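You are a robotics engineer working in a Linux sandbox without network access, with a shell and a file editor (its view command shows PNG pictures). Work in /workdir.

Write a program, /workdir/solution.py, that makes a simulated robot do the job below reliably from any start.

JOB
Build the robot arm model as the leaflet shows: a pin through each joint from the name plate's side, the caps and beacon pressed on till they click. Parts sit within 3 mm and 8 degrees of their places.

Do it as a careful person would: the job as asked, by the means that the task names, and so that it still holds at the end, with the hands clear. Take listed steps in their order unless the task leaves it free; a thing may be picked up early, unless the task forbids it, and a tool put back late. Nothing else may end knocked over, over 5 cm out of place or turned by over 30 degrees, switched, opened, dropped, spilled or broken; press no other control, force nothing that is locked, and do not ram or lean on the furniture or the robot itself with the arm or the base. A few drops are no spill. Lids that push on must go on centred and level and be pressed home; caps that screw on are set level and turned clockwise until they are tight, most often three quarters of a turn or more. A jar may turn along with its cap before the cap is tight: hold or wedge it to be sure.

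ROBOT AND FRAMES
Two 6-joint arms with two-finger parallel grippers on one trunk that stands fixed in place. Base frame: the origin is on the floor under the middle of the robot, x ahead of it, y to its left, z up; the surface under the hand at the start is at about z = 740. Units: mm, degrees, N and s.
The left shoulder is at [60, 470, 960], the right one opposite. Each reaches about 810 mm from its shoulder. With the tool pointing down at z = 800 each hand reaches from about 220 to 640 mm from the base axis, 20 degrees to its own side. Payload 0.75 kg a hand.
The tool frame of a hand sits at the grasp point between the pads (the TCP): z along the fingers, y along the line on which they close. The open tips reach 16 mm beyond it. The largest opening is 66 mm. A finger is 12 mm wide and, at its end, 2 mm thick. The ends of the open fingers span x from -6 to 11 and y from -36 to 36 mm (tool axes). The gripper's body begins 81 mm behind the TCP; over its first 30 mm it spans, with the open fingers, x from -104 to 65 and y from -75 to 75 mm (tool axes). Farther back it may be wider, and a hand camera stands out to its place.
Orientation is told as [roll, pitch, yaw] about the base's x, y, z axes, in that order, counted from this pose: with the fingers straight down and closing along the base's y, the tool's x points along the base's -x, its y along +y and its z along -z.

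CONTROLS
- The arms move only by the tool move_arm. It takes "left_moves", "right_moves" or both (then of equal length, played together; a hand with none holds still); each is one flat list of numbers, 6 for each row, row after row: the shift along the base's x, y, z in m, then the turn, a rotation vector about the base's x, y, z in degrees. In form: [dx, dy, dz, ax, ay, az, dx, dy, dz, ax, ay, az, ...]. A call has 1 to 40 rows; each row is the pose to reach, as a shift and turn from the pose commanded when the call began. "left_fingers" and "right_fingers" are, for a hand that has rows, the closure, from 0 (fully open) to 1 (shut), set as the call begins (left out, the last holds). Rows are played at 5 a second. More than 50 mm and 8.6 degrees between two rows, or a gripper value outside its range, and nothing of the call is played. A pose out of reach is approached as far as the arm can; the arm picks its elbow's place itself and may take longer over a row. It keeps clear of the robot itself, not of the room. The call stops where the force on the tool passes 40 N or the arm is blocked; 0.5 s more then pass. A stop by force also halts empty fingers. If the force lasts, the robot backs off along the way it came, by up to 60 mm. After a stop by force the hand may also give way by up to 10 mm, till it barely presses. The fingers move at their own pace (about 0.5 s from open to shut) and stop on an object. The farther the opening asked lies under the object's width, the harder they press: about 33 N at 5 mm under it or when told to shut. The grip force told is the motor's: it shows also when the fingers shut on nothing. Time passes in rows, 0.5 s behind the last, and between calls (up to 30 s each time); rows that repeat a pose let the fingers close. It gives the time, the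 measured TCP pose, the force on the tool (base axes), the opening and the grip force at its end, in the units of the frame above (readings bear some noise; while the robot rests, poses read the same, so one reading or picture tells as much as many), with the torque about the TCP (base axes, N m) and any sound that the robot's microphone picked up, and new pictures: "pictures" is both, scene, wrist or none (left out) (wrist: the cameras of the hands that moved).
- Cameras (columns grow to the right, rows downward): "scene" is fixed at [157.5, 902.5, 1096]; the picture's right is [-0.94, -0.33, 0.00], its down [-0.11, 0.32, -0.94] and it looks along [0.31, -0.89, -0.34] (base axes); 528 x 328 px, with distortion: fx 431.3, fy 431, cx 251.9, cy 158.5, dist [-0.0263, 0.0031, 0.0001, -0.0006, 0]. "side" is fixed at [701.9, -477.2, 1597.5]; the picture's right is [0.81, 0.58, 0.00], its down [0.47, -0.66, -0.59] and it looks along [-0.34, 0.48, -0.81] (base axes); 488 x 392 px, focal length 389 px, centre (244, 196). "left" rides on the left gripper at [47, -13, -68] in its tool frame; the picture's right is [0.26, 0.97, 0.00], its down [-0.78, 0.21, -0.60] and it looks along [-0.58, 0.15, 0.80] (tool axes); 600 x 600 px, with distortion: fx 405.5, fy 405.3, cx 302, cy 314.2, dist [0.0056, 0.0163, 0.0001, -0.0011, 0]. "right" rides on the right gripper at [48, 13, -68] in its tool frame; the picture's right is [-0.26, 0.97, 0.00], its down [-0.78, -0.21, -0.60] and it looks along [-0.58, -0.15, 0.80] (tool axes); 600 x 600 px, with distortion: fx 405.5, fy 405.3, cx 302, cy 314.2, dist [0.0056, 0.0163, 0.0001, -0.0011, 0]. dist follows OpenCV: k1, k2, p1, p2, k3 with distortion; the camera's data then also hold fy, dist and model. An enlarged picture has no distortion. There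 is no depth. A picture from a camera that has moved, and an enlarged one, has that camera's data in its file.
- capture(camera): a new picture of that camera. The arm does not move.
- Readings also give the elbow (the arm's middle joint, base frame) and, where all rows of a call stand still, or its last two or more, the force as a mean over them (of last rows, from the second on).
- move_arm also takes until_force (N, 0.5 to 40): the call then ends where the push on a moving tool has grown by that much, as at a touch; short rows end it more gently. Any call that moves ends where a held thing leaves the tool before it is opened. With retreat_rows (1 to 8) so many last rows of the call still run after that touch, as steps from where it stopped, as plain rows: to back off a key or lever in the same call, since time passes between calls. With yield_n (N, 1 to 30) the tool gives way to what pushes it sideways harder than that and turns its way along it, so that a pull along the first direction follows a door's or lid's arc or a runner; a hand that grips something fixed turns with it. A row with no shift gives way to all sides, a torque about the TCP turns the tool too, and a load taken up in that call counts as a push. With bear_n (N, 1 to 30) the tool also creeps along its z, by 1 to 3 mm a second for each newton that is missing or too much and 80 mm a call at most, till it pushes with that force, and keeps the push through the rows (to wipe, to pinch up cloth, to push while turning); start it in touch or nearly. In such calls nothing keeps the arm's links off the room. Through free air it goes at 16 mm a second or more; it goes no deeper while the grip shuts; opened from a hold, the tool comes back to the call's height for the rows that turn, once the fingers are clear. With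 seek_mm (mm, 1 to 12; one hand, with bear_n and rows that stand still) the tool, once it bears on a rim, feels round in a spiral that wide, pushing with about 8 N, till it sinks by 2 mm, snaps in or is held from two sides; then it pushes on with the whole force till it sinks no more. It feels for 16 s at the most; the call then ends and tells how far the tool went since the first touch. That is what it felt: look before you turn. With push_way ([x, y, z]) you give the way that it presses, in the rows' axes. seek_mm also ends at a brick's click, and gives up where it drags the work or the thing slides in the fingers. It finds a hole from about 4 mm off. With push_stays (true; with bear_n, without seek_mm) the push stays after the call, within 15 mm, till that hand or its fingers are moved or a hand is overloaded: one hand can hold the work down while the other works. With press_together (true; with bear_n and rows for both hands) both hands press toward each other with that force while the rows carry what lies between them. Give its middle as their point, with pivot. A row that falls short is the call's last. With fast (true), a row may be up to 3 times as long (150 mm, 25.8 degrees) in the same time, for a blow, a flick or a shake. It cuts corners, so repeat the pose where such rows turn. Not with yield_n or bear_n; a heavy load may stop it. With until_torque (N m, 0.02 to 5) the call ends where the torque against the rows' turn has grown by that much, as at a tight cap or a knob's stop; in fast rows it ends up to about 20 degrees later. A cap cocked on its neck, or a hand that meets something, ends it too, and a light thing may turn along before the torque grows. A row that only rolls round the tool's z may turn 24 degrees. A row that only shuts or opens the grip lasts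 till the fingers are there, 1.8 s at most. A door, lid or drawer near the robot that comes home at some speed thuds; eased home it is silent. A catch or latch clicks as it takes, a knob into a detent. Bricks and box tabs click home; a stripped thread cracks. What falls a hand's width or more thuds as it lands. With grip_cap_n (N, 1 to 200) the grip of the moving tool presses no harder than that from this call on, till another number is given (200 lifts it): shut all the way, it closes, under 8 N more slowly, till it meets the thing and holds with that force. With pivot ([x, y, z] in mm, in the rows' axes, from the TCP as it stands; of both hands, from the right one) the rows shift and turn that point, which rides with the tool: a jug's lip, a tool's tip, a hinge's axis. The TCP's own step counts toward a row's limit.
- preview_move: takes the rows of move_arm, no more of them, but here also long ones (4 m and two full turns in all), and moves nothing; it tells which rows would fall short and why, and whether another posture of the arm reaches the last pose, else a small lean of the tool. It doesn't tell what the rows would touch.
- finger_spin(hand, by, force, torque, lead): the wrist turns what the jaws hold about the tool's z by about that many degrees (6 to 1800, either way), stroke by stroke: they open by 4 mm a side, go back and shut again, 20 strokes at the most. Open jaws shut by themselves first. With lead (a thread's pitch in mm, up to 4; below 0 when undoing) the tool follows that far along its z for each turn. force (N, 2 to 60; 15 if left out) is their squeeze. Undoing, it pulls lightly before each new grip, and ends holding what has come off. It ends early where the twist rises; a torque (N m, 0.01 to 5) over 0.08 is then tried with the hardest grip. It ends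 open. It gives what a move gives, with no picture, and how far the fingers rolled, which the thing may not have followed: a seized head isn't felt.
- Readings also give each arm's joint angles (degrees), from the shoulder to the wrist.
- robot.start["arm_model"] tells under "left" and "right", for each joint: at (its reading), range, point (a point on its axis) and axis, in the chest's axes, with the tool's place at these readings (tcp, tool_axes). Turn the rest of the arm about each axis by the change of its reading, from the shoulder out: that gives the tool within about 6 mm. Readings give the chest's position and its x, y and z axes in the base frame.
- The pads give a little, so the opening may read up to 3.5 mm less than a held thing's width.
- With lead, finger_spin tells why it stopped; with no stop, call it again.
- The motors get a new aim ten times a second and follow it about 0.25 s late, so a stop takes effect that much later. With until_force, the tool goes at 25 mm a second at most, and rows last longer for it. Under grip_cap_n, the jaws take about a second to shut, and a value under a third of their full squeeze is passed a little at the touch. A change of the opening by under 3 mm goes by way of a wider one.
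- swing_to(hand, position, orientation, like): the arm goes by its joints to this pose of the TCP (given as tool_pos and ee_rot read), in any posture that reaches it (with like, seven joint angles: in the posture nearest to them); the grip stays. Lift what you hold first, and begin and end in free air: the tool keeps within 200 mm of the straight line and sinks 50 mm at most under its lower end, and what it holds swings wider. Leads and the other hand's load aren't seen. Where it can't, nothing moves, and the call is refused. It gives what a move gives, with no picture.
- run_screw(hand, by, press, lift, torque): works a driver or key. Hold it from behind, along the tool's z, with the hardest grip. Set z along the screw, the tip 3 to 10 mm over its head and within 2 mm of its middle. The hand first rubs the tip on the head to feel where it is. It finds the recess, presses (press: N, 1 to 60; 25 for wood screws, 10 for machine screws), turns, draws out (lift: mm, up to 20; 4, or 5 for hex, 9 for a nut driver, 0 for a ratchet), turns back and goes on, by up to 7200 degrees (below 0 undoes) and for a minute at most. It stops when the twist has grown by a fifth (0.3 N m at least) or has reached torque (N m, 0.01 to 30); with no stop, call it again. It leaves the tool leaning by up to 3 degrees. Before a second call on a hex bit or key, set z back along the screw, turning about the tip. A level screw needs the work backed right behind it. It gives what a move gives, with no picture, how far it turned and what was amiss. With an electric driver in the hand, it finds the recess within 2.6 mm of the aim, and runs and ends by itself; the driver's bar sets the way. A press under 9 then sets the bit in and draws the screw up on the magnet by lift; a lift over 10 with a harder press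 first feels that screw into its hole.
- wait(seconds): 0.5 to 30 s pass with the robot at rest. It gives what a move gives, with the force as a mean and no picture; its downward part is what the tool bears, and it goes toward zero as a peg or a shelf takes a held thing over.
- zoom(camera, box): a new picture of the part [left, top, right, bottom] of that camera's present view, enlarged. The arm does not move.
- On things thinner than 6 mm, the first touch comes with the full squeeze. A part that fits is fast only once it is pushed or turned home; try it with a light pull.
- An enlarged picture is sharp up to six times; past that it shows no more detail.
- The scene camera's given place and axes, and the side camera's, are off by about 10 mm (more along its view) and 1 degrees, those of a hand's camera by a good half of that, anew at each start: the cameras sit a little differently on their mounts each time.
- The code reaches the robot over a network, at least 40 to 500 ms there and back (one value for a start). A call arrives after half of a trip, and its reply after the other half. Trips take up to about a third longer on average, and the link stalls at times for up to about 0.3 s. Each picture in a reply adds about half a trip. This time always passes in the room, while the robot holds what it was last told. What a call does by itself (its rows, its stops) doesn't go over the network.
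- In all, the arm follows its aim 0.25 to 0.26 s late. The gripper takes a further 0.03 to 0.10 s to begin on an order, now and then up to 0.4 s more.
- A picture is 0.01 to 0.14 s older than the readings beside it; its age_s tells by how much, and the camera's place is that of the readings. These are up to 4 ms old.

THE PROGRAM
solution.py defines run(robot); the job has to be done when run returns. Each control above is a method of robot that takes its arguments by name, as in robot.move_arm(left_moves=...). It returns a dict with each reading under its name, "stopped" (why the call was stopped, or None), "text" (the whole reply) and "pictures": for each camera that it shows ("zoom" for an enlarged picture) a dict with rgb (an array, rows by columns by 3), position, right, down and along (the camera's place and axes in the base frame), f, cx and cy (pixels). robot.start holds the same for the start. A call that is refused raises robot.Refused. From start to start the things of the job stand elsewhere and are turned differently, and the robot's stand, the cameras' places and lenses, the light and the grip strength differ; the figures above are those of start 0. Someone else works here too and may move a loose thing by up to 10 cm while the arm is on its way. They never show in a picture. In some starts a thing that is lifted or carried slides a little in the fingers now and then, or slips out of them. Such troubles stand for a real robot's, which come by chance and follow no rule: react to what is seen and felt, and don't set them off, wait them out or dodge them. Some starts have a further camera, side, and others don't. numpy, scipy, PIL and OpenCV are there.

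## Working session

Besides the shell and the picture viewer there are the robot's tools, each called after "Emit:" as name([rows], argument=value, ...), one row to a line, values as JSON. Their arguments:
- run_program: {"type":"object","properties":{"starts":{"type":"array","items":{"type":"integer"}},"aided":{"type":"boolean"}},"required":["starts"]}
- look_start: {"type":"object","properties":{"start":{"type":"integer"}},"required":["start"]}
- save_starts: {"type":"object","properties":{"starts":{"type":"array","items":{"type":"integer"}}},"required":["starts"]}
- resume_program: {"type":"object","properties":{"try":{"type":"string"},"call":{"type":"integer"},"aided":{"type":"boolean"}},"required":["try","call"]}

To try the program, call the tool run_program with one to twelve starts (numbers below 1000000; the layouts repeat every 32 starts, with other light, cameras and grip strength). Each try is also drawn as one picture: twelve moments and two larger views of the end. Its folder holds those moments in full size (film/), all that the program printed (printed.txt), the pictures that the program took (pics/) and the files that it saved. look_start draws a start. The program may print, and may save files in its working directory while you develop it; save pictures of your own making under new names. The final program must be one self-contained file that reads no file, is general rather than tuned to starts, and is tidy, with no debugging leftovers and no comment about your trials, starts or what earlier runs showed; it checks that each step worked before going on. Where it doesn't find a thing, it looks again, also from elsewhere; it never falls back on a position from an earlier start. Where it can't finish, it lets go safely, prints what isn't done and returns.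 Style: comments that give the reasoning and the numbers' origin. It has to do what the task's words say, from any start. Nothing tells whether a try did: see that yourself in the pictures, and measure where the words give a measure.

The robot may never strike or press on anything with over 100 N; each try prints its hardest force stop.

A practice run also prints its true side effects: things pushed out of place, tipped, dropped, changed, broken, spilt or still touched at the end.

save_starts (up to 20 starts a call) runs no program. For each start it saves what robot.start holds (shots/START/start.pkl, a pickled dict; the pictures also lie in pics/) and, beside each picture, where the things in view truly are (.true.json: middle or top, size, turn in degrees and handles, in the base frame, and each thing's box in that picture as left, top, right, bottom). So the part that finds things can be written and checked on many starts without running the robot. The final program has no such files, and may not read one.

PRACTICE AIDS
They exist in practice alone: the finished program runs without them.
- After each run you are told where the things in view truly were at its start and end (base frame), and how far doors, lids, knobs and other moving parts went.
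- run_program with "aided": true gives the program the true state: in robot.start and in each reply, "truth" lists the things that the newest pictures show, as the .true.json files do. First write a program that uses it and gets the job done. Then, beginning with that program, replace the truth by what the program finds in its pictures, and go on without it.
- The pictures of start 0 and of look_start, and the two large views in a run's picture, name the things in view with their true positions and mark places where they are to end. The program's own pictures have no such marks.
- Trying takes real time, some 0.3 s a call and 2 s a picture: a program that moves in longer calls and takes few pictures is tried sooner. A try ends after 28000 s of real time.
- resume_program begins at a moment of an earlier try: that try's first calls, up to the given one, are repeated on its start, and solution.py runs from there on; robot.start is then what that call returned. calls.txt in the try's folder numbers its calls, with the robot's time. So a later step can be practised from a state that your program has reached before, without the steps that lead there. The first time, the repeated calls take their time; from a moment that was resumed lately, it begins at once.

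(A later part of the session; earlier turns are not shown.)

```bash
cd /workdir; cat src/c_arm.py; cat dev/wrap.py dev/s1.py dev/h.py dev/lg
```

```text
from b_parts import *


# ----------------------------------------------------------------------------
# The arms.  Link lengths and ranges are those of robot.start["arm_model"].
# ----------------------------------------------------------------------------

UPPER_LINK, FORE_LINK, HAND_LINK = np.array([59.5, 0, 300]), 300.0, 199.7
OPEN = 66.0
PAD = 2.5   # the pads' middle, along the tool's x
# Ranges in use: inside the joints' own, and clear of the stretched elbow (11.2) and the straight wrist (0).
LOWEST, HIGHEST = np.array([-100, -60, 21, -168, 9, -169]), np.array([100, 68.5, 160, 168, 120, 169])
# A finger in tool axes, y counted from its pad outward; fitted to the hand cameras' pictures of it.
FINGER = np.array([(8.81, -0.12, 17.67), (8.81, 1.55, 17.67), (-1.12, -0.12, 16.74), (-1.12, 1.55, 16.74),
                   (20.3, 6.41, -42.52), (20.3, 29.48, -42.52), (-24.24, 6.41, -46.7), (-24.24, 29.48, -46.7)])
# The fingers' rail, the wrist, the motor's housing and the camera: spans in tool axes, and a size of ball to fill them with.
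HAND_BODY = [((-30, 30), (-75, 75), (-115, -81), 15), ((-35, 35), (-35, 35), (-225, -115), 30),
             ((-104, -30), (-25, 25), (-160, -95), 18), ((30, 66), (-35, 35), (-110, -58), 13)]


def fingers_at(width):
    return [(FINGER + (0, width / 2, 0)) * (1, s, 1) for s in (1, -1)]


class Trouble(Exception):
    """A step did not go as meant."""


def spins(axis, degrees):
    """Rotation matrices about y (axis 1) or z (axis 2) for an array of angles."""
    a = np.radians(degrees)
    i, j = (2, 0) if axis == 1 else (0, 1)
    R = np.zeros(np.shape(a) + (3, 3))
    R[..., axis, axis], R[..., i, i], R[..., j, j], R[..., j, i], R[..., i, j] = 1, np.cos(a), np.cos(a), np.sin(a), -np.sin(a)
    return R


def squared_up(R):
    U, _, V = np.linalg.svd(R)
    return U @ V


class Arm:
    """One arm: its geometry, where it truly is, and what its friction is doing."""

    def __init__(self, name):
        self.name = name
        self.side = s = 1 if name == "left" else -1
        self.signs = np.array([-s, 1, 1, -s, 1, -s])
        self.shoulder = np.array([60, 470 * s, 960])
        # The camera's place on the hand by design; each start's own is found from the fingers in its picture.
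        self.design_mount = pose(squared_up(np.c_[[.256 * s, .967, 0], [-.776, .205 * s, -.597], [-.577, .152 * s, .802]]),
                                 (47.3, -12.5 * s, -68))
        self.mount = self.design_mount
        self.offsets = np.zeros(6)   # true joint angles less their readings
        self.usual = np.zeros(6)     # the part of the offsets that is the same in all postures
        self.white = None            # gains that take the colour cast out of this hand's pictures
        self.jaws = Thing(name + " jaws", Shape(fingers_at(OPEN + 0.1), spacing=1), ("black",))
        self.chain = [self]
        self.reading, self.width, self.force = None, OPEN, np.zeros(3)
        self.aim = None              # the joint angles commanded, None when unknown
        self.way = np.zeros(6)       # per joint, -1 to 1: on which side of its friction the command stands
        self.trim = np.zeros((2, 6))
        self.held = None
        self.opening = OPEN          # how far the fingers have room to open where they are
        self.way_out = None          # the pose to which the hand backs out of a tight place

    def frames(self, q):
        """Elbow, wrist and tool pose for (arrays of) joint angles."""
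        q = np.asarray(q, float)
        upper = spins(2, q[..., 0]) @ spins(1, q[..., 1])
        fore = upper @ spins(1, q[..., 2])
        elbow = self.shoulder + upper @ UPPER_LINK
        wrist = elbow + fore[..., 2] * FORE_LINK
        T = np.zeros(q.shape[:-1] + (4, 4))
        T[..., :3, :3] = fore @ spins(2, q[..., 3]) @ spins(1, q[..., 4]) @ spins(2, q[..., 5])
        T[..., :3, 3], T[..., 3, 3] = wrist + T[..., :3, 2] * HAND_LINK, 1
        return elbow, wrist, T

    def tool_at(self, q):
        return self.frames(q)[2]

    def joints_for(self, T, leeway=0.0):
        """True joint angles for (arrays of) tool poses, and how awkward each is (inf: out of range by over `leeway`)."""
        w = T[..., :3, 3] - T[..., :3, 2] * HAND_LINK - self.shoulder
        link, crank = norm(UPPER_LINK), math.atan2(UPPER_LINK[0], UPPER_LINK[2])
        cos = np.clip((norm(w) ** 2 - link ** 2 - FORE_LINK ** 2) / (2 * link * FORE_LINK), -1, 1)
        bend = np.arccos(cos)
        lean = np.arctan2(norm(w[..., :2]), w[..., 2]) - np.arctan2(FORE_LINK * np.sin(bend), link + FORE_LINK * cos)
        waist = np.arctan2(w[..., 1], w[..., 0])
        M = np.swapaxes(spins(2, np.degrees(waist)) @ spins(1, np.degrees(lean + bend)), -1, -2) @ T[..., :3, :3]
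        q = np.degrees(np.stack([waist, lean - crank, bend + crank, np.arctan2(M[..., 1, 2], M[..., 0, 2]),
                                 np.arccos(np.clip(M[..., 2, 2], -1, 1)), np.arctan2(M[..., 2, 1], -M[..., 2, 0])], -1))
        room = np.minimum(q - self.offsets - LOWEST, HIGHEST - q + self.offsets)
        awkward = (np.clip(1 - room / (10, 8, 25, 60, 22, 15), 0, 1) ** 2).sum(-1) * 4
        return q, np.where(room.min(-1) > -leeway, awkward, np.inf)

    def own_steps(self, q):
        """Steps of the tool in its own axes, for a degree of each joint."""
        T, *others = self.tool_at(q + 0.01 * np.eye(7, 6, -1))
        return np.array([own_step(T, other) for other in others]).T / 0.01

    @property
    def q(self):
        return self.reading + self.offsets

    @property
    def tool(self):
        return self.tool_at(self.q)

    pose = tool

    @property
    def pads(self):
        return self.tool @ shift(PAD, 0, 10)

    def read(self, reply):
        self.width, self.force = reply[self.name + "_width"], np.array(reply[self.name + "_contact_force"])
        self.reading = np.delete(reply[self.name + "_joint angles"], 2) * self.signs
        # The angles are told to 0.1 degree, up to 1 mm at the tool: the pose reading gives the finer digits.
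        R = Rotation.from_euler("xyz", reply[self.name + "_ee_rot"], degrees=True).as_matrix() * (-1, 1, -1)
        miss, J = own_step(self.tool_at(self.reading), pose(R, reply[self.name + "_tool_pos"])), self.own_steps(self.reading)
        self.reading = self.reading + np.linalg.solve(J.T @ J + np.eye(6), J.T @ miss)

    def lead(self, q, way):
        """By how much the command has to stand ahead of the joints to move them in the given ways.

        Each joint sags under its load, and friction is a dead band about that.  The shoulder's is by far the
        widest: some 20 mm at the tool.  The figures are fitted to free moves; `trim` follows this robot's own.
        """
        elbow, wrist, tool = self.frames(q + 0.01 * np.eye(7, 6, -1))
        height = 1.3 * elbow[:, 2] + 3.05 * wrist[:, 2] + tool[:, 2, 3] - 7 * tool[:, 2, 0]
        load = (height[1:] - height[0]) / 0.01
        band = (0.13, 0.405 + 0.0187 * abs(load[1]), 0.375, 0.115, 0.17, 0.16) + self.trim[1]
        return load * (0, 0.036, 0.019, 0.132, 0.065, 1.08) + self.trim[0] + way * band

    def learn_friction(self, travel):
        """Only a joint that has just slid tells of its friction, and as each move bears 0.6 mm of noise, little at a time."""
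        miss = np.clip(self.aim - self.reading - self.lead(self.q, self.way), -0.6, 0.6)
        self.trim = self.trim + (travel * self.way > 0.5) * miss * (0.01, 0.06, 0.02, 0.01, 0.01, 0.01) * [np.ones(6), self.way]

    def commands(self, path):
        """Commands that make the joints follow a path.  A joint turns back only where that is worth it."""
        rows, turned_at = [], self.q
        for q in path:
            travel = q - turned_at
            going = (travel * self.way > 0) | (np.abs(travel) > (0.04, 0.06, 0.1, 0.1, 0.1, 0.1))
            self.way, turned_at = np.where(going, np.sign(travel), self.way), np.where(going, q, turned_at)
            rows.append(q - self.offsets + self.lead(q, self.way))
        return rows


class Rig:
    """The link to the robot."""

    def __init__(self, robot):
        self.robot = robot
        self.left, self.right = self.arms = Arm("left"), Arm("right")
        self.clicks = 0
        self.note(robot.start)

    def other(self, arm):
        return self.right if arm is self.left else self.left

    def note(self, reply):
        for arm in self.arms:
            arm.read(reply)
        self.clicks += any(word in reply["text"].partition("heard:")[2][:80] for word in ("snap", "click"))
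        return reply

    def regain_aim(self, arm):
        """Rows count from the commanded pose, which is unknown at the start and after a stop; a swing sets it."""
        arm.way = np.zeros(6)
        aim = arm.reading + arm.lead(arm.q, arm.way)
        T = arm.tool_at(aim)
        angles = Rotation.from_matrix(T[:3, :3] * (-1, 1, -1)).as_euler("xyz", degrees=True)
        try:
            self.note(self.robot.swing_to(hand=arm.name, position=T[:3, 3].tolist(), orientation=angles.tolist(),
                                          like=np.insert(aim * arm.signs, 2, 0).tolist()))
        except self.robot.Refused:
            pass   # the aim is near enough for `trim` to take up the rest
        arm.aim = aim

    def send(self, arm, commands, width=None, free=True):
        """Play joint commands; `width` is the opening to take as they begin, `free` that nothing is touched."""
        aims, before = [arm.aim], arm.reading
        for command in commands:
            tools = arm.tool_at(np.linspace(aims[-1], command, 9))
            mm, degrees = 8 * np.max([gap(A, B) for A, B in zip(tools, tools[1:])], axis=0)
            aims += list(np.linspace(aims[-1], command, int(max(mm / 46, degrees / 8)) + 2)[1:])
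        for first in range(1, len(aims), 40):
            start = arm.tool_at(arm.aim)
            rows = [np.r_[(T - start)[:3, 3] / 1000, rotvec(T @ inv(start))] for T in arm.tool_at(aims[first:first + 40])]
            order = {arm.name + "_moves": np.ravel(rows).tolist()}
            if width is not None:
                order[arm.name + "_fingers"] = float(np.clip(1 - width / OPEN, 0, 1))
            reply = self.note(self.robot.move_arm(**order))
            arm.aim = aims[first:first + 40][-1]
            if reply["stopped"] or "commanded pose is now" in reply["text"]:
                self.regain_aim(arm)
                raise Trouble(f"the {arm.name} arm was stopped: {reply['stopped'] or 'out of reach'}")
        if free:
            arm.learn_friction(arm.reading - before)

    def follow(self, arm, path, width=None, free=True):
        commands = arm.commands(path)
        self.send(arm, commands + commands[-1:], width, free)

    def travel(self, arm, corners, width=None):
        """At full pace through a series of joint angles, easing in and out."""
        first, last = corners[1] - corners[0], corners[-2] - corners[-1]
        eased = [corners[-1] + last * min(share, share * 12 / (norm(last) + 1e-6)) for share in (0.4, 0.2, 0.07, 0)]
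        self.follow(arm, [corners[0] + first * min(0.2, 2 / (norm(first) + 1e-6)), *corners[1:-1], *eased], width)

    def line(self, arm, goal, pace=8.0, start=None, free=True):
        """Straight to a pose at about `pace` mm a row, easing off at the end; from `start`, if the hand is a little off it."""
        start = arm.tool if start is None else start
        mm, degrees = gap(start, goal)
        shares = np.sin(np.linspace(0, math.pi / 2, int(max(mm / pace, degrees / 4) * 1.3) + 3))
        path, awkward = arm.joints_for(np.array([between(start, goal, s) for s in shares]), 5)
        if np.abs(np.diff([arm.q, *path], axis=0)).max() > 25 or np.isinf(awkward[-1]):
            raise Trouble(f"the {arm.name} arm cannot go straight there")
        self.follow(arm, path, free=free)

    def grip(self, arm, width):
        """Open or shut the fingers with the arm standing still."""
        arm.way = arm.way * np.where(np.abs(arm.way) == 1, (1, 0.7, 0.7, 1, 1, 1), 1)
        self.send(arm, [arm.reading + arm.lead(arm.q, arm.way)] * 4, width, free=False)
import pickle, time, os, traceback
MAXSHAKE, MAXCALL = 3, 1600
np.set_printoptions(precision=1, suppress=True, linewidth=200)
class Proxy:
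    def __init__(s, robot, n=0): s.r, s.n, s.t, s.truth, s.start, s.Refused, s.log = robot, n, 0, None, robot.start, robot.Refused, open('replies.txt', 'w')
    def __getattr__(s, name):
        f = getattr(s.r, name)
        def call(**k):
            s.n += 1
            r = f(**k); s.t = r.get('t') or s.t; s.truth = r.get('truth') or s.truth; s.reply = r
            print(s.n, name, {a: (b if np.isscalar(b) else len(b) // 6) for a, b in k.items()}, ' | '.join(l for l in r['text'].split('\n') if not l.startswith(('chest', 'left_elbow', 'right_elbow', 'truth')))[:1100] if name != 'zoom' else '', file=s.log, flush=True)
            return r
        return call
ARMF = 'mount offsets usual white aim way trim opening way_out'.split()
class Dev(Job):
    def __init__(s, robot):
        s.px = Proxy(robot); s.out = open('log.txt', 'w'); os.makedirs('ov', exist_ok=True); os.makedirs('ck', exist_ok=True)
        if RESUME:
            S = pickle.load(open(RESUME, 'rb')); s.px.start = {**robot.start, 'pictures': S['shots']}
        Job.__init__(s, s.px)
        if RESUME: s.load(S); s.px.n = S['n']
        send = s.rig.send; s.sends = open('sends.pkl', 'wb')
        def logged(arm, commands, width=None, free=True, **k):
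            b, tr, a0 = arm.reading, arm.trim, arm.aim; r = send(arm, commands, width, free, **k)
            pickle.dump(dict(n=s.px.n, arm=arm.name, aim0=a0, cmds=np.array(commands), before=b, after=arm.reading, way=arm.way, trim=tr, free=free, held=arm.held and arm.held.name, offsets=arm.offsets, by=traceback.extract_stack()[-3].name + '/' + traceback.extract_stack()[-2].name), s.sends); s.sends.flush()
            return r
        s.rig.send = logged
    def say(s, *w): print(f'{s.px.n} {s.px.t:.0f}s', *[round(x, 1) if isinstance(x, (float, np.floating)) else x for x in w], file=s.out, flush=True)
    def state(s):
        A = s.rig.arms
        return dict(n=s.px.n, P=s.belief.P.copy(), things={t.name: (t.parent and t.parent.name, t.local) for t in s.kit.things + [a.jaws for a in A]},
                    arms={a.name: ({f: getattr(a, f) for f in ARMF}, a.held and a.held.name, s.belief.posture[a], a in s.parked, a.reading, a.width) for a in A},
                    shots={k: {**v, 'rgb': None} for k, v in s.px.start['pictures'].items()}, extra={k: [t.name for t in getattr(s, k)] for k in ('doubtful', 'unclicked')}, placed=s.base_placed, path=s.planner.base_path, rng=RANDOM.bit_generator.state)
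    def load(s, S):
        N = {t.name: t for t in s.kit.things + list(s.rig.arms) + [a.jaws for a in s.rig.arms]}; s.belief.P = S['P'].astype(float)
        for n, (p, l) in S['things'].items(): N[n].parent, N[n].local = N.get(p), l
        for n, (f, h, q, pk, rd, w) in S['arms'].items():
            a = N[n]; a.__dict__.update(f); a.held = N.get(h); s.belief.posture[a] = q
            if pk: s.parked.add(a)
        for k, v in S['extra'].items(): setattr(s, k, {N[n] for n in v})
        s.base_placed, s.planner.base_path, RANDOM.bit_generator.state = S['placed'], S['path'], S['rng']
    def step(s, part, shaken):
        s.save(part.name + ' shaken' * shaken); s.shakes = getattr(s, 'shakes', 0) + shaken
        if s.shakes > MAXSHAKE or s.px.n > MAXCALL or os.path.exists('/workdir/STOP'): raise RuntimeError('dev stop')
    def save(s, tag):
        pickle.dump(s.state(), open(f'ck/{s.px.n}.pkl', 'wb')); s.say('CHECKPOINT', tag, f'cpu {time.process_time():.0f}')
    def picture(s, arm, round_about=None):
        S = s.state(); p = Job.picture(s, arm, round_about); shot = s.px.reply['pictures']['zoom']
        S['P'] = S['P'].astype(np.float32); S.update(arm=arm.name, shot={**shot, 'rgb': None}, truth=s.px.truth)
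        pickle.dump(S, open(f'ov/{s.px.n}.pkl', 'wb'))
        return p
    def study(s, p, *wanted):
        r = Job.study(s, p, *wanted); p, sc = s.last; arm = p.arm
        s.say('   look', arm.name[0], ' '.join(f"{'*' * (t in wanted)}{''.join(w[:3] for w in t.name.split())}:{v and round(v * 100)}" for t, v in sc.items() if v is not None or t in wanted))
        s.draw(p, sc)
        return r
    def draw(s, p, things):
        im = p.rgb.copy()
        for t in things:
            if t.known and s.belief.share_shown(p, t) > 0:
                T = p.expects(t)
                u, v = np.round(p.edges(t, T, s.belief.in_the_way(p, t, T), 400)[1]).astype(int).T
                im[v, u] = im[v + 1, u] = im[v, u + 1] = (255, 0, 255)
        cv2.imwrite(f'ov/{s.px.n}.jpg', im[..., ::-1], [1, 92])
def run(robot):
    job = Dev(robot)
    try: script(job)
    except Exception:
        job.say(traceback.format_exc()[-1500:]); print(traceback.format_exc()[-80:])
    job.save('end')
RESUME = None; MAXSHAKE = 0
def script(job):
    if not RESUME: job.take_stock()
    job.build(); job.stand_clear(); job.say('DONE')
import sys,pickle,glob,time,json
sys.path.insert(0,'/workdir/src')
import importlib
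globals().update(vars(importlib.import_module(sorted(glob.glob('/workdir/src/*.py'))[-1].split('/')[-1][:-3])))
np.set_printoptions(precision=2,suppress=True,linewidth=200)
def sheet(ims,out='/workdir/pics/l1.png',cols=3,size=None):
    if size: ims=[cv2.resize(i,(size,size),interpolation=cv2.INTER_AREA) for i in ims]
    ims=ims+[ims[0]*0]*(-len(ims)%cols);cv2.imwrite(out,np.vstack([np.hstack(ims[i:i+cols]) for i in range(0,len(ims),cols)])[...,::-1])
def overlay(B,p,things):
    im=p.rgb.copy()
    for t in things:
        if t.known and B.share_shown(p,t)>0:
            T=p.expects(t)
            for u,v in np.round(p.edges(t,T,B.in_the_way(p,t,T),400)[1]).astype(int): im[v,u]=(255,0,255)
    return im
def survey_data(run):
    L=pickle.load(open(run+'/log.pkl','rb'));arms={n:Arm(n) for n in('left','right')};P=[];truth={}
    for e in L:
        a=arms[e['arm']];a.reading=e['reading'];a.width=e['width'];P.append(Picture(a,{**e['shot'],'rgb':cv2.imdecode(e['shot']['rgb'],1)}))
        for t in e['truth'] or []: truth[t['name'],tuple(t['centre'])]=t
    return list(arms.values()),P,list(truth.values())
RUNS=sorted(glob.glob('/workdir/runs/01[89]_*'))
class Off:
    """offline state at a picture of a dev run"""
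    def __init__(s,run):
        s.run=glob.glob(f'/workdir/runs/{run}*')[0];s.kit=Kit();s.arms=[Arm('left'),Arm('right')]
        for a in s.arms: a.reading=np.array([0,0,90,0,60,0.])
        s.B=Belief(s.kit,s.arms);s.pl=Planner(s.kit,s.arms)
        s.ns=sorted(int(f.split('/')[-1][:-4]) for f in glob.glob(s.run+'/ov/*.pkl'))
        s.files=dict(zip(s.ns[::-1],sorted(glob.glob(s.run+'/pics/*_zoom.png'),key=lambda f:-int(f.split('/')[-1].split('_')[0]))))
        s.N={t.name:t for t in s.kit.things+s.arms+[a.jaws for a in s.arms]}
    def load(s,n,kind='ov'):
        S=s.S=pickle.load(open(f'{s.run}/{kind}/{n}.pkl','rb'));N=s.N;s.B.P=S['P'].astype(float)
        for k,(p,l) in S['things'].items(): N[k].parent,N[k].local=N.get(p),l
        for k,(f,h,q,pk,rd,w) in S['arms'].items(): a=N[k];a.__dict__.update(f);a.held=N.get(h);s.B.posture[a]=q;a.reading=rd;a.width=w
        if kind=='ov':
            p=Picture(N[S['arm']],{**S['shot'],'rgb':cv2.imread(s.files[n])[...,::-1].copy()});p.arm.reading=p.reading;s.blank(p);return p
    def blank(s,p): p.blank_hands(s.arms[p.arm is s.arms[0]])
def sends(run):
    L=[]
    for r in sorted(glob.glob(f'/workdir/runs/{run}*/sends.pkl')):
        f=open(r,'rb')
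        while True:
            try: L.append({**pickle.load(f),'run':r.split('/')[-2]})
            except EOFError: break
    return L
I=lambda v:(np.asarray(v)*100).round().astype(int)
#!/bin/bash
# lg run [from] [to] : compact log
cat /workdir/runs/$1*/log.txt | awk -v a=${2:-0} -v b=${3:-99999} '($1+0>=a && $1+0<=b) || $1+0==0' | cut -c1-220 | grep -v "^    \|^$" | sed -E 's/ (fintra|pintra|innfin|outfin|nampla|cub|bea|mot|rin|cou):[0-9]+//g' | tr -s ' '
```

```bash
cd /workdir; cat src/d_see.py
```

```text
from c_arm import *


# ----------------------------------------------------------------------------
# Seeing.  Colour tells roughly where a thing is; its pose comes from fitting
# the edges of its shape to the steps in a picture.
# ----------------------------------------------------------------------------

SIZE = 600   # pixels a side, of a hand camera's picture and of an enlarged one
# Ranges of hue (degrees), saturation and value (percent), from shade to full light, after the cast is taken out.
COLOURS = {
    "green": [((120, 175), (42, 100), (6, 100))],
    "mint": [((105, 185), (9, 45), (25, 100))],
    "yellow": [((39, 68), (52, 100), (20, 100))],
    "orange": [((10, 42), (66, 100), (16, 100))],
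    "red": [((340, 360), (50, 100), (14, 100)), ((0, 10), (50, 100), (14, 100))],
    "blue": [((200, 240), (50, 100), (12, 100))],
    "cream": [((34, 80), (4, 45), (22, 100)), ((0, 360), (0, 26), (90, 100))],
    "slate": [((190, 250), (13, 50), (8, 90))],
    "grey": [((0, 360), (0, 8), (20, 93)), ((170, 320), (0, 15), (20, 97))],
    "steel": [((0, 360), (0, 16), (20, 100))],
    "paper": [((0, 360), (0, 17), (42, 100))],
    "black": [((0, 360), (0, 100), (0, 14)), ((0, 360), (0, 30), (0, 30))],
}
TABLE_COLOUR = np.array([147.0, 120.0, 99.0])   # the table's median over many pictures
CELL = 4.0   # mm, of a map of the table
RANDOM = np.random.default_rng(0)


def sample(image, uv):
    uv = uv.astype(np.float32)
    return cv2.remap(image, uv[..., 0], uv[..., 1], cv2.INTER_LINEAR, borderMode=cv2.BORDER_REPLICATE)


def drawn_from(covariance, count):
    """Random steps with this covariance; the first is no step at all."""
    values, vectors = np.linalg.eigh(covariance)
    return np.vstack([0 * values, RANDOM.normal(size=(count - 1, len(values))) * np.sqrt(np.abs(values)) @ vectors.T])


class Fit:
    """A thing's pose in a camera's frame, how well its edges match there (0 to 1), and how firmly they fix it."""

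    def __init__(self, where, score=0.0, firmness=None):
        self.pose, self.score, self.firmness = where, score, firmness


class Picture:
    """A picture from a hand camera.  Poses in here are in the camera's frame."""

    def __init__(self, arm, shot):
        self.arm, self.reading = arm, arm.reading
        self.f, self.centre = shot["f"], np.array([shot["cx"], shot["cy"]]) - 0.5
        rgb = cv2.GaussianBlur(shot["rgb"].astype(np.float32), (0, 0), 0.8)
        if arm.white is None:
            hue, saturation, value = cv2.cvtColor(rgb, cv2.COLOR_RGB2HSV).transpose(2, 0, 1)
            wood = np.median(rgb[(hue > 8) & (hue < 48) & (saturation > 0.14) & (saturation < 0.6) & (value > 60)], axis=0)
            arm.white = (TABLE_COLOUR / wood / np.mean(TABLE_COLOUR / wood)).astype(np.float32)
        self.rgb = cv2.convertScaleAbs(rgb * arm.white)
        self.hsv = cv2.cvtColor(self.rgb, cv2.COLOR_RGB2HSV_FULL)
        self.clear = np.ones((SIZE, SIZE), np.uint8)   # where the view is not blocked by a hand
        self.clear[:3], self.clear[-3:], self.clear[:, :3], self.clear[:, -3:] = 0, 0, 0, 0

    @property
    def pose(self):
        return self.arm.tool_at(self.reading + self.arm.offsets) @ self.arm.mount

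    def expects(self, thing):
        return inv(self.arm.mount) @ thing.local if thing.parent is self.arm else inv(self.pose) @ thing.pose

    def project(self, points):
        return points[..., :2] / np.maximum(points[..., 2:], 5) * self.f + self.centre

    def blank(self, mask, solids, T, margin):
        """Clears the mask where the solids show, and `margin` pixels round them."""
        for solid in solids:
            points = apply(T, solid)
            if points[:, 2].min() > 5:
                outline = cv2.convexHull(np.round(self.project(points)).astype(np.int32))
                cv2.fillConvexPoly(mask, outline, 0)
                cv2.polylines(mask, [outline], True, 0, int(2 * margin) + 1)

    def blank_hands(self, other):
        self.blank(self.clear, fingers_at(self.arm.width), inv(self.arm.mount), 2 + self.f / 300)
        self.blank(self.clear, fingers_at(other.width) + [box(*spans) for *spans, _ in HAND_BODY], inv(self.pose) @ other.tool, self.f / 200)

    def coloured(self, thing):
        mask = np.zeros((SIZE, SIZE), np.uint8)
        for ranges in sum((COLOURS[name] for name in thing.colours), []):
            low, high = np.round(np.transpose(ranges) * (255 / 360, 2.55, 2.55))
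            mask |= cv2.inRange(self.hsv, tuple(low), tuple(high))
        return mask

    def edges(self, thing, T, others=None, most=260):
        """A thing's edge samples: their points, pixels, normals there (outward on outlines) and which are outlines.

        With `others` given, those hidden by these things or by the fingers or beyond the picture are left out.
        """
        shape = thing.shape
        index, outline = shape.visible_edges(inv(T)[:3, 3])
        points = apply(T, shape.edge[index])
        shown = points[:, 2] > 12
        if others is not None and len(index):
            shown &= sample(self.clear, self.project(points)[None])[0] > 0
            nearer = points - 1.5 * unit(points)   # so that what a thing rests on does not hide it
            for other, where in others:
                shown[shown] = ~other.shape.hides(inv(where)[:3, 3], apply(inv(where), nearer[shown]), 0.2)
        keep = np.flatnonzero(shown)
        keep = keep[np.linspace(0, len(keep) - 1, min(most, len(keep))).astype(int)]
        index, outline, points = index[keep], outline[keep], points[keep]
        normal = np.cross(points, shape.edge_way[index] @ T[:3, :3].T)
        normal *= np.where((normal * ((shape.face1 + shape.face2)[index] @ T[:3, :3].T)).sum(1) < 0, -1, 1)[:, None]
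        return points, self.project(points), unit(normal[:, :2]), outline, shown.mean() if len(shown) else 0.0

    def slopes(self, T, points, normal):
        """How far (pixels) each edge sample moves along its normal for steps of the thing in its own axes."""
        push = self.f * np.c_[normal, -(normal * points[:, :2]).sum(1) / points[:, 2]] / points[:, 2:]
        return np.c_[push @ T[:3, :3], np.radians(np.cross(points - T[:3, 3], push)) @ T[:3, :3]]

    def steps_across(self, colour, uv, normal, outline, reach):
        """The four likeliest steps in the picture across each edge sample: their offsets and strengths."""
        k = np.arange(-reach - 3, reach + 4)
        line = uv[:, None] + normal[:, None] * k[:, None]
        aside = 1.5 * (normal[:, ::-1] * (1, -1))[:, None]
        left, middle, right = (sample(self.rgb, line + s * aside).astype(np.float32) for s in (-1, 0, 1))
        profile = (left + middle + right) / 3
        rise = norm(profile[:, 3:-1] - profile[:, 1:-3])
        before, here, after = rise[:, :-2], rise[:, 1:-1], rise[:, 2:]
        peak = (here >= before) & (here > after) & (here > 0.8 * norm(right - left)[:, 3:-3]) & (sample(self.clear, line)[:, 3:-3] > 0)
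        grain = 3 + 0.03 * profile[:, 3:-3].max(2)
        own = sample(colour, line) > 0
        inside, outside = own[:, :-6] | own[:, 1:-5], own[:, 6:]
        strength = peak * here ** 2 / (here ** 2 + grain ** 2) * np.where(inside, 1, 0.3) * np.where(outside == outline[:, None], 0.6, 1)
        offset = k[3:-3] + np.clip(0.5 * (before - after) / np.minimum(before - 2 * here + after, -1e-3), -0.5, 0.5)
        best = np.argsort(-strength * (1 - 0.3 * np.abs(offset) / reach), axis=1)[:, :4]
        return np.take_along_axis(offset, best, 1), np.take_along_axis(strength, best, 1)

    def fit(self, thing, T, expected, doubt, reach, others):
        """Draws a pose onto the edges found within `reach` pixels, weighed against the expected pose and its doubt."""
        colour = self.coloured(thing)
        scale = self.f / max(apply(T, thing.shape.middle)[2], 40)
        fine = math.hypot(0.9, 0.2 * scale)   # a right edge lies within a pixel and the 0.2 mm that a shape may be off
        # Blur and glare swell or shrink an outline, which would pass for distance: that is a seventh unknown.
        trust = np.diag(np.full(7, (3 / fine) ** 2))
        trust[:6, :6] = np.linalg.inv(doubt)
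        for stage, span in enumerate(np.geomspace(max(reach, 3 * fine), 3 * fine, 3)):
            points, uv, normal, outline, share = self.edges(thing, T, others)
            if len(points) < 12:
                return Fit(T)
            offset, strength = self.steps_across(colour, uv, normal, outline, int(span) + 1)
            J, away = np.c_[self.slopes(T, points, normal), outline], np.r_[own_step(expected, T), 0]
            # Samples of one edge err together, so that a whole shape counts like some forty free ones.
            worth = np.where(outline, 1.0, 0.3)
            worth *= 40 * share / worth.sum()
            # Parallel edges make false fits, so the first stage sets out from several poses at once.
            steps = drawn_from(np.linalg.inv(trust + J.T @ J / len(J) * (4 / span) ** 2), 1 if stage else 16)
            for blur in np.geomspace(max(span / 3.5, fine), max(span / 10, fine), 6):
                match = strength * np.exp(-0.5 * ((offset - (steps @ J.T)[..., None]) / blur) ** 2)
                weight = match / (match.sum(2, keepdims=True) + 0.2) * worth[:, None] / blur ** 2
                firmness = (J.T * weight.sum(2)[:, None]) @ J
                steps = np.linalg.solve(firmness + trust, ((weight * offset).sum(2) @ J - trust @ away)[..., None])[..., 0]
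            scores = match.max(2) @ worth / worth.sum() - 0.003 * (((away + steps) @ trust) * (away + steps)).sum(1)
            best = scores.argmax()
            T = stepped(T, steps[best, :6])
        F = firmness[best]
        return Fit(T, scores[best], F[:6, :6] - np.outer(F[6, :6], F[6, :6]) / (F[6, 6] + trust[6, 6]))

    def search(self, thing, poses, reach):
        """Slides each pose over a small copy of the picture by up to `reach` pixels; returns them, best match first."""
        middle = apply(poses[0], thing.shape.middle)
        centre, scale = self.project(middle), min(1.5, 32 * middle[2] / (self.f * thing.shape.radius))
        r = int(reach * scale) + 1
        half = r + 48
        grid = centre + np.stack(np.meshgrid(*[np.arange(-half, half + 1) / scale] * 2), -1)
        image = np.sqrt(sample(cv2.GaussianBlur(self.rgb, (0, 0), 0.45 / scale), grid).astype(np.float32) + 4) * 16
        dx, dy = cv2.Sobel(image, -1, 1, 0), cv2.Sobel(image, -1, 0, 1)
        edge = cv2.Canny(dx.astype(np.int16), dy.astype(np.int16), 18, 30, L2gradient=True) > 0
        facing = 0.5 * np.arctan2(2 * (dx * dy).sum(2), (dx * dx - dy * dy).sum(2))
        colour, clear = cv2.GaussianBlur(self.coloured(thing), (0, 0), 0.7 / scale), sample(self.clear, grid) > 0
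        maps = []
        for a in np.arange(16) * math.pi / 8:
            far = cv2.distanceTransform((~(edge & clear & (np.abs(np.cos(facing - a)) > 0.92))).astype(np.uint8), cv2.DIST_L2, 3)
            inside = sample(colour, grid - np.array([math.cos(a), math.sin(a)]) * 2 / scale)
            maps.append(np.where(clear, np.clip(1.15 - far / 2.6, 0, 1) * np.minimum(60 + 1.5 * inside, 255), 90).astype(np.uint8))
        windows = np.lib.stride_tricks.sliding_window_view(np.array(maps), (2 * r + 1, 2 * r + 1), axis=(1, 2))
        found = []
        for T in poses:
            T = turned_about(T, turn_onto(apply(T, thing.shape.middle), middle), np.zeros(3))
            _, uv, normal, outline, _ = self.edges(thing, T, most=130)
            u, v = np.clip(np.round((uv - centre) * scale) + 48, 0, 96).astype(int).T
            bins = np.round(np.arctan2(normal[:, 1], normal[:, 0]) * 8 / math.pi).astype(int) % 16
            hits = windows[bins, v, u]
            total = hits.sum(0, dtype=np.int32) + hits[outline].sum(0, dtype=np.int32)
            at = centre + (np.array(np.unravel_index(total.argmax(), total.shape))[::-1] - r) / scale
            way = np.r_[(at - self.centre) / self.f, 1]
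            found.append((total.max() / (1 + len(u) + outline.sum()), moved(T, way * middle[2] - middle)))
        return [T for _, T in sorted(found, key=lambda f: -f[0])]


class Belief:
    """One Kalman filter for the poses of all things, the arms' joint offsets and the cameras' places on the hands.

    Every thing fitted in a picture thus also calibrates the arm that took it, and what a hand holds, what it
    aims at and the hand itself end up right relative to each other, which is all that a fit needs.
    """

    log=[]#DEV
    # Right fits score 0.5 to 0.9 and chance fits up to 0.25, or 0.45 when many places are tried.
    LIKELY, SURE = 0.33, 0.45

    def __init__(self, kit, arms):
        self.things = kit.things
        members = kit.things + [m for arm in arms for m in (arm, (arm, "usual"), (arm, "mount"), arm.jaws)]
        self.slot = {member: slice(6 * k, 6 * k + 6) for k, member in enumerate(members)}
        self.P = np.zeros((6 * len(members),) * 2)
        self.posture = {arm: np.full(6, 1e4) for arm in arms}
        for arm in arms:
            self.put(arm.jaws, arm, arm.tool, 0.1, 0.05)
            self.doubt_calibration(arm)

    def reset(self, member, covariance):
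        s = self.slot[member]
        self.P[s], self.P[:, s] = 0, 0
        self.P[s, s] = covariance

    def doubt_calibration(self, arm):
        self.reset((arm, "usual"), np.diag([0.8, 0.7, 0.9, 3, 1.8, 4]) ** 2)
        self.reset((arm, "mount"), np.diag([4, 4, 5, 0.7, 0.7, 0.7]) ** 2)

    def put(self, thing, parent, where, mm, degrees, frame=None):
        """Sets a thing's pose anew, with a doubt as for `shake`."""
        thing.parent, thing.local = parent, inv(parent.pose) @ where if parent else where
        self.reset(thing, 0)
        self.shake(thing, mm, degrees, frame)

    def shake(self, thing, mm, degrees, frame=None):
        """Allows that a thing has moved so much, along and about a frame's axes (else the robot's, at its middle)."""
        frame = pose(p=thing.middle) if frame is None else frame
        spread = lever(inv(thing.pose) @ frame) * np.r_[np.broadcast_to(mm, 3), np.broadcast_to(degrees, 3)]
        self.P[self.slot[thing], self.slot[thing]] += spread @ spread.T

    def loosen(self, root):
        """After a touch the model may have slid on the table, and its parts may lean as far as their play lets them."""
        self.shake(root, (1, 1, 0), (0, 0, 0.7))
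        for part in sorted(self.things, key=lambda t: len(t.chain)):
            if part.mate and part.parent is part.mate and root in part.chain:
                sideways = abs(part.seat[2, 2]) < 0.5   # nothing draws a pin or a cap home
                self.put(part, part.mate, part.goal @ shift(z=max(part.short, 0) * sideways), (0.3, 0.3, 1.5 if sideways else 0.3), 1.6,
                         part.goal @ shift(*part.tip + part.depth / 2 * Z))

    def visit(self, arm, reading):
        """A tenth of a degree of each offset changes with posture: what is known of that part fades as the arm moves."""
        keep = math.exp(-norm(reading - self.posture[arm]) / 40)
        self.posture[arm] = reading
        now, usual = self.slot[arm], self.slot[arm, "usual"]
        arm.offsets = keep * arm.offsets + (1 - keep) * arm.usual
        self.P[now] = keep * self.P[now] + (1 - keep) * self.P[usual]
        self.P[:, now] = keep * self.P[:, now] + (1 - keep) * self.P[:, usual]
        self.P[now, now] += (1 - keep ** 2) * 0.13 ** 2 * np.eye(6)

    def levers(self, picture, thing):
        """How the thing's pose in the picture changes with each number in the filter."""
        arm, seen = picture.arm, picture.expects(thing)
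        G = np.zeros((6, len(self.P)))
        G[:, self.slot[thing]], G[:, self.slot[arm, "mount"]] = np.eye(6), -lever(inv(seen))
        if thing.parent is not arm:
            back = inv(thing.pose)
            for link in thing.chain[1:]:
                G[:, self.slot[link]] = lever(back @ link.pose) @ (link.own_steps(link.q) if isinstance(link, Arm) else np.eye(6))
            G[:, self.slot[arm]] = -lever(inv(arm.mount @ seen)) @ arm.own_steps(picture.reading + arm.offsets)
        return G

    def correct(self, change):
        for member, s in self.slot.items():
            if isinstance(member, Arm):
                member.offsets, member.usual = member.offsets + change[s], member.usual + change[self.slot[member, "usual"]]
                member.mount = stepped(member.mount, change[self.slot[member, "mount"]])
            elif isinstance(member, Thing) and member.known:
                member.local = stepped(member.local, change[s])

    def learn(self, picture, thing, fit):
        for _ in range(2):   # large corrections are not quite linear
            G = self.levers(picture, thing)
            shared = self.P @ G.T
            self.correct(shared @ np.linalg.solve(G @ shared, own_step(picture.expects(thing), fit.pose)))
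        self.P -= shared @ np.linalg.solve(np.eye(6) + fit.firmness @ G @ shared, fit.firmness) @ shared.T
        self.P = (self.P + self.P.T) / 2

    def in_the_way(self, picture, thing, where):
        """The other things that may hide part of this one, with their poses."""
        middle, near = apply(where, thing.shape.middle), []
        for other in self.things:
            if other.known and other is not thing and thing is not picture.arm.jaws:
                T = picture.expects(other)
                centre = apply(T, other.shape.middle)
                share = np.clip(centre @ middle / (middle @ middle), 0, 1)
                if norm(centre - share * middle) < other.shape.radius + thing.shape.radius:
                    near.append((other, T))
        return near

    def share_shown(self, picture, thing):
        where = picture.expects(thing)
        middle = apply(where, thing.shape.middle)
        size = picture.f * thing.shape.radius / max(middle[2], 5)
        if middle[2] < 15 or np.abs(picture.project(middle) - SIZE / 2).max() > SIZE / 2 + size:
            return 0.0
        return picture.edges(thing, where, self.in_the_way(picture, thing, where))[4]

    def match(self, picture, thing, start=None):
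        """The best fit of a thing in a picture, within what is in doubt."""
        expected, G = picture.expects(thing), self.levers(picture, thing)
        doubt, others = G @ self.P @ G.T, self.in_the_way(picture, thing, expected)
        points, _, normal, _, _ = picture.edges(thing, expected, [])
        if not len(points):
            return Fit(expected)
        J = picture.slopes(expected, points, normal)
        reach = 3 * math.sqrt(np.quantile(((J @ doubt) * J).sum(1), 0.8))
        near = 6 + 0.15 * min(picture.f * thing.shape.radius / points[:, 2].mean(), 200)
        starts = [expected if start is None else start]
        if reach > near and start is None:
            starts += picture.search(thing, [stepped(expected, s) for s in drawn_from(doubt, 30)], min(reach, 200))[:3]
        return max((picture.fit(thing, T, expected, doubt, min(reach, near), others) for T in starts), key=lambda f: f.score)

    def observe(self, picture, thing, least=0.3, enough=SURE):
        """Looks for a thing where it should be, and learns from it.  Returns the score, None if too little shows."""
        self.visit(picture.arm, picture.reading)
        if self.share_shown(picture, thing) < least:
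            return None
        fit = self.match(picture, thing)
        if fit.score > enough:
            self.learn(picture, thing, fit)
        return fit.score

    def colour_map(self, thing, pictures, height):
        """Points over the table, and how often each shows a thing's colour where no known thing accounts for it."""
        grid = np.stack(np.broadcast_arrays(np.arange(185, 900, CELL)[:, None], np.arange(-590, 550, CELL), height), -1)
        votes, views = np.zeros((2,) + grid.shape[:2], np.float32)
        for picture in pictures:
            free, colour = picture.clear.copy(), picture.coloured(thing)
            for other in self.things:
                if other.known and other is not thing:
                    where = picture.expects(other)
                    margin = 2 * picture.f / max(norm(where[:3, 3]), 50)
                    if other.mate or "paper" in other.colours:
                        picture.blank(free, other.shape.solids, where, margin)
                    else:   # parts may lie on a tray or on the base
                        beside = np.full_like(colour, 255)
                        picture.blank(beside, other.shape.solids, where, margin)
                        colour &= beside | ~picture.coloured(other)
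            uv = picture.project(apply(inv(picture.pose), grid))
            shown = sample(free, uv)
            views += shown
            votes += shown * (sample(colour, uv) > 127)
        return grid, votes / (views + 0.5)

    def find_leaflet(self, leaflet, pictures):
        """Its top is lost against the wall, but its foot is a step from wood to paper of known length."""
        grid, paper = self.colour_map(leaflet, pictures, TABLE)
        cells = np.stack(np.meshgrid(*[np.arange(-250, 251, CELL)] * 2, indexing="ij"), -1)
        matches = {}
        for yaw in range(-50, 51, 2):
            back, aside = np.moveaxis(cells @ rot(Z, yaw)[:2, :2], -1, 0)
            near = (np.abs(back) < 20) & (np.abs(aside) < 245)
            sheet = near & (back > 0) & (np.abs(aside) < 212)
            matches[yaw] = cv2.filter2D(paper, -1, sheet / sheet.sum() - (near & ~sheet) / (near & ~sheet).sum())
        yaw = max(matches, key=lambda a: matches[a].max())
        if matches[yaw].max() > 0.3:
            self.put(leaflet, None, pose(rot(Z, yaw), grid.reshape(-1, 3)[matches[yaw].argmax()]), 4, 1)
        return leaflet.known

    def spots(self, thing, pictures):
        """Where a thing may lie, by its colour; likeliest first."""
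        grid, share = self.colour_map(thing, pictures, apply(thing.lying(thing.rests[0], (0, 0)), thing.shape.middle)[2])
        radius = thing.shape.radius / CELL
        # A thing stands out from what is round it: a wide patch of its colour counts for little.
        share = cv2.GaussianBlur(share, (0, 0), 0.4 * radius) - 0.8 * cv2.GaussianBlur(share, (0, 0), 1.2 * radius)
        share[:2], share[-2:], share[:, :2], share[:, -2:] = 1, 1, 1, 1   # walls and floor peak at the border
        peaks = (share == cv2.dilate(share, np.ones((int(radius) | 3,) * 2))) & (share > 0.01) & (share < 1)
        return grid[peaks][np.argsort(-share[peaks])]

    def guesses(self, thing, picture, spot, mm, degrees):
        """Fits of a thing near a spot on the table, in each way that it can lie."""
        self.visit(picture.arm, picture.reading)
        camera = picture.pose
        eye, size = camera[:3, 3], picture.f * thing.shape.radius / max(apply(inv(camera), spot)[2], 50)
        for rest in thing.rests:
            same = sum(angle(rest @ T[:3, :3] @ rest.T @ Z, Z) < 1 for T in thing.twins)
            poses = [thing.lying(rot(Z, yaw) @ rest, spot) for yaw in np.arange(0, 360 / same, 10)]
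            for T in camera @ picture.search(thing, inv(camera) @ poses, 0.8 * size + 4)[:3]:
                ray = apply(T, thing.shape.middle) - eye
                middle = eye + ray * (apply(poses[0], thing.shape.middle) - eye)[2] / ray[2]
                self.put(thing, None, thing.lying(T[:3, :3], middle), (15, 15, mm), (degrees, degrees, 15))
                yield self.match(picture, thing, picture.expects(thing))

    def find(self, thing, pictures, mm=4, degrees=7, enough=SURE):
        """Looks for a thing all over the table, allowing it so much height and tilt.  Returns its score, 0 if it is not found."""
        best, before = (enough, None, None), (thing.parent, thing.local)
        for spot in self.spots(thing, pictures)[:6]:
            self.put(thing, None, thing.lying(thing.rests[0], spot), 0, 0)
            around = spot + np.c_[arc(thing.shape.radius), np.zeros(36)] * [[[0.5]], [[0.9]]]
            worth = {p: sample(p.clear, p.project(apply(inv(p.pose), around))).mean() ** 3 * self.share_shown(p, thing)
                     * p.f / norm(p.pose[:3, 3] - spot) for p in pictures}
            views = [p for p in sorted(worth, key=worth.get)[:-4:-1] if worth[p] > 0.3 * max(worth.values())]
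            for fit in sorted(self.guesses(thing, views[0], spot, mm, degrees), key=lambda f: -f.score)[:3] if views else ():
                if fit.score > best[0] - 0.1:
                    self.put(thing, None, views[0].pose @ fit.pose, 2.5, 3)
                    score = np.mean([fit.score] + [self.match(p, thing).score for p in views[1:]])
                    score *= min(1, 0.5 + self.share_shown(views[0], thing))
                    self.log.append((thing.name,spot,views[0],fit,score))#DEV
                    best = max(best, (score, thing.pose, views), key=lambda b: b[0])
            if best[0] > 0.72:
                break
        self.score = best[0]#DEV
        _, where, views = best
        if not views:
            thing.parent, thing.local = before
        elif thing.mate:
            self.put(thing, None, where, 3, 4)
        else:   # the base and the trays lie flat, which tells the arms where the table is
            self.put(thing, None, thing.lying(rot(Z, heading(where[:, 0])), apply(where, thing.shape.middle)), (30, 30, 0.1), (0.05, 0.05, 6))
        for picture in views or ():
            self.observe(picture, thing)
        return best[0] if views else 0.0

    def find_anyhow(self, thing, pictures):
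        """A part that does not lie plainly on the table may lie on another."""
        score = self.find(thing, pictures)
        return thing.mate and score < 0.62 and self.find(thing, pictures, 12, 16, max(score + 0.04, self.SURE)) or score
```

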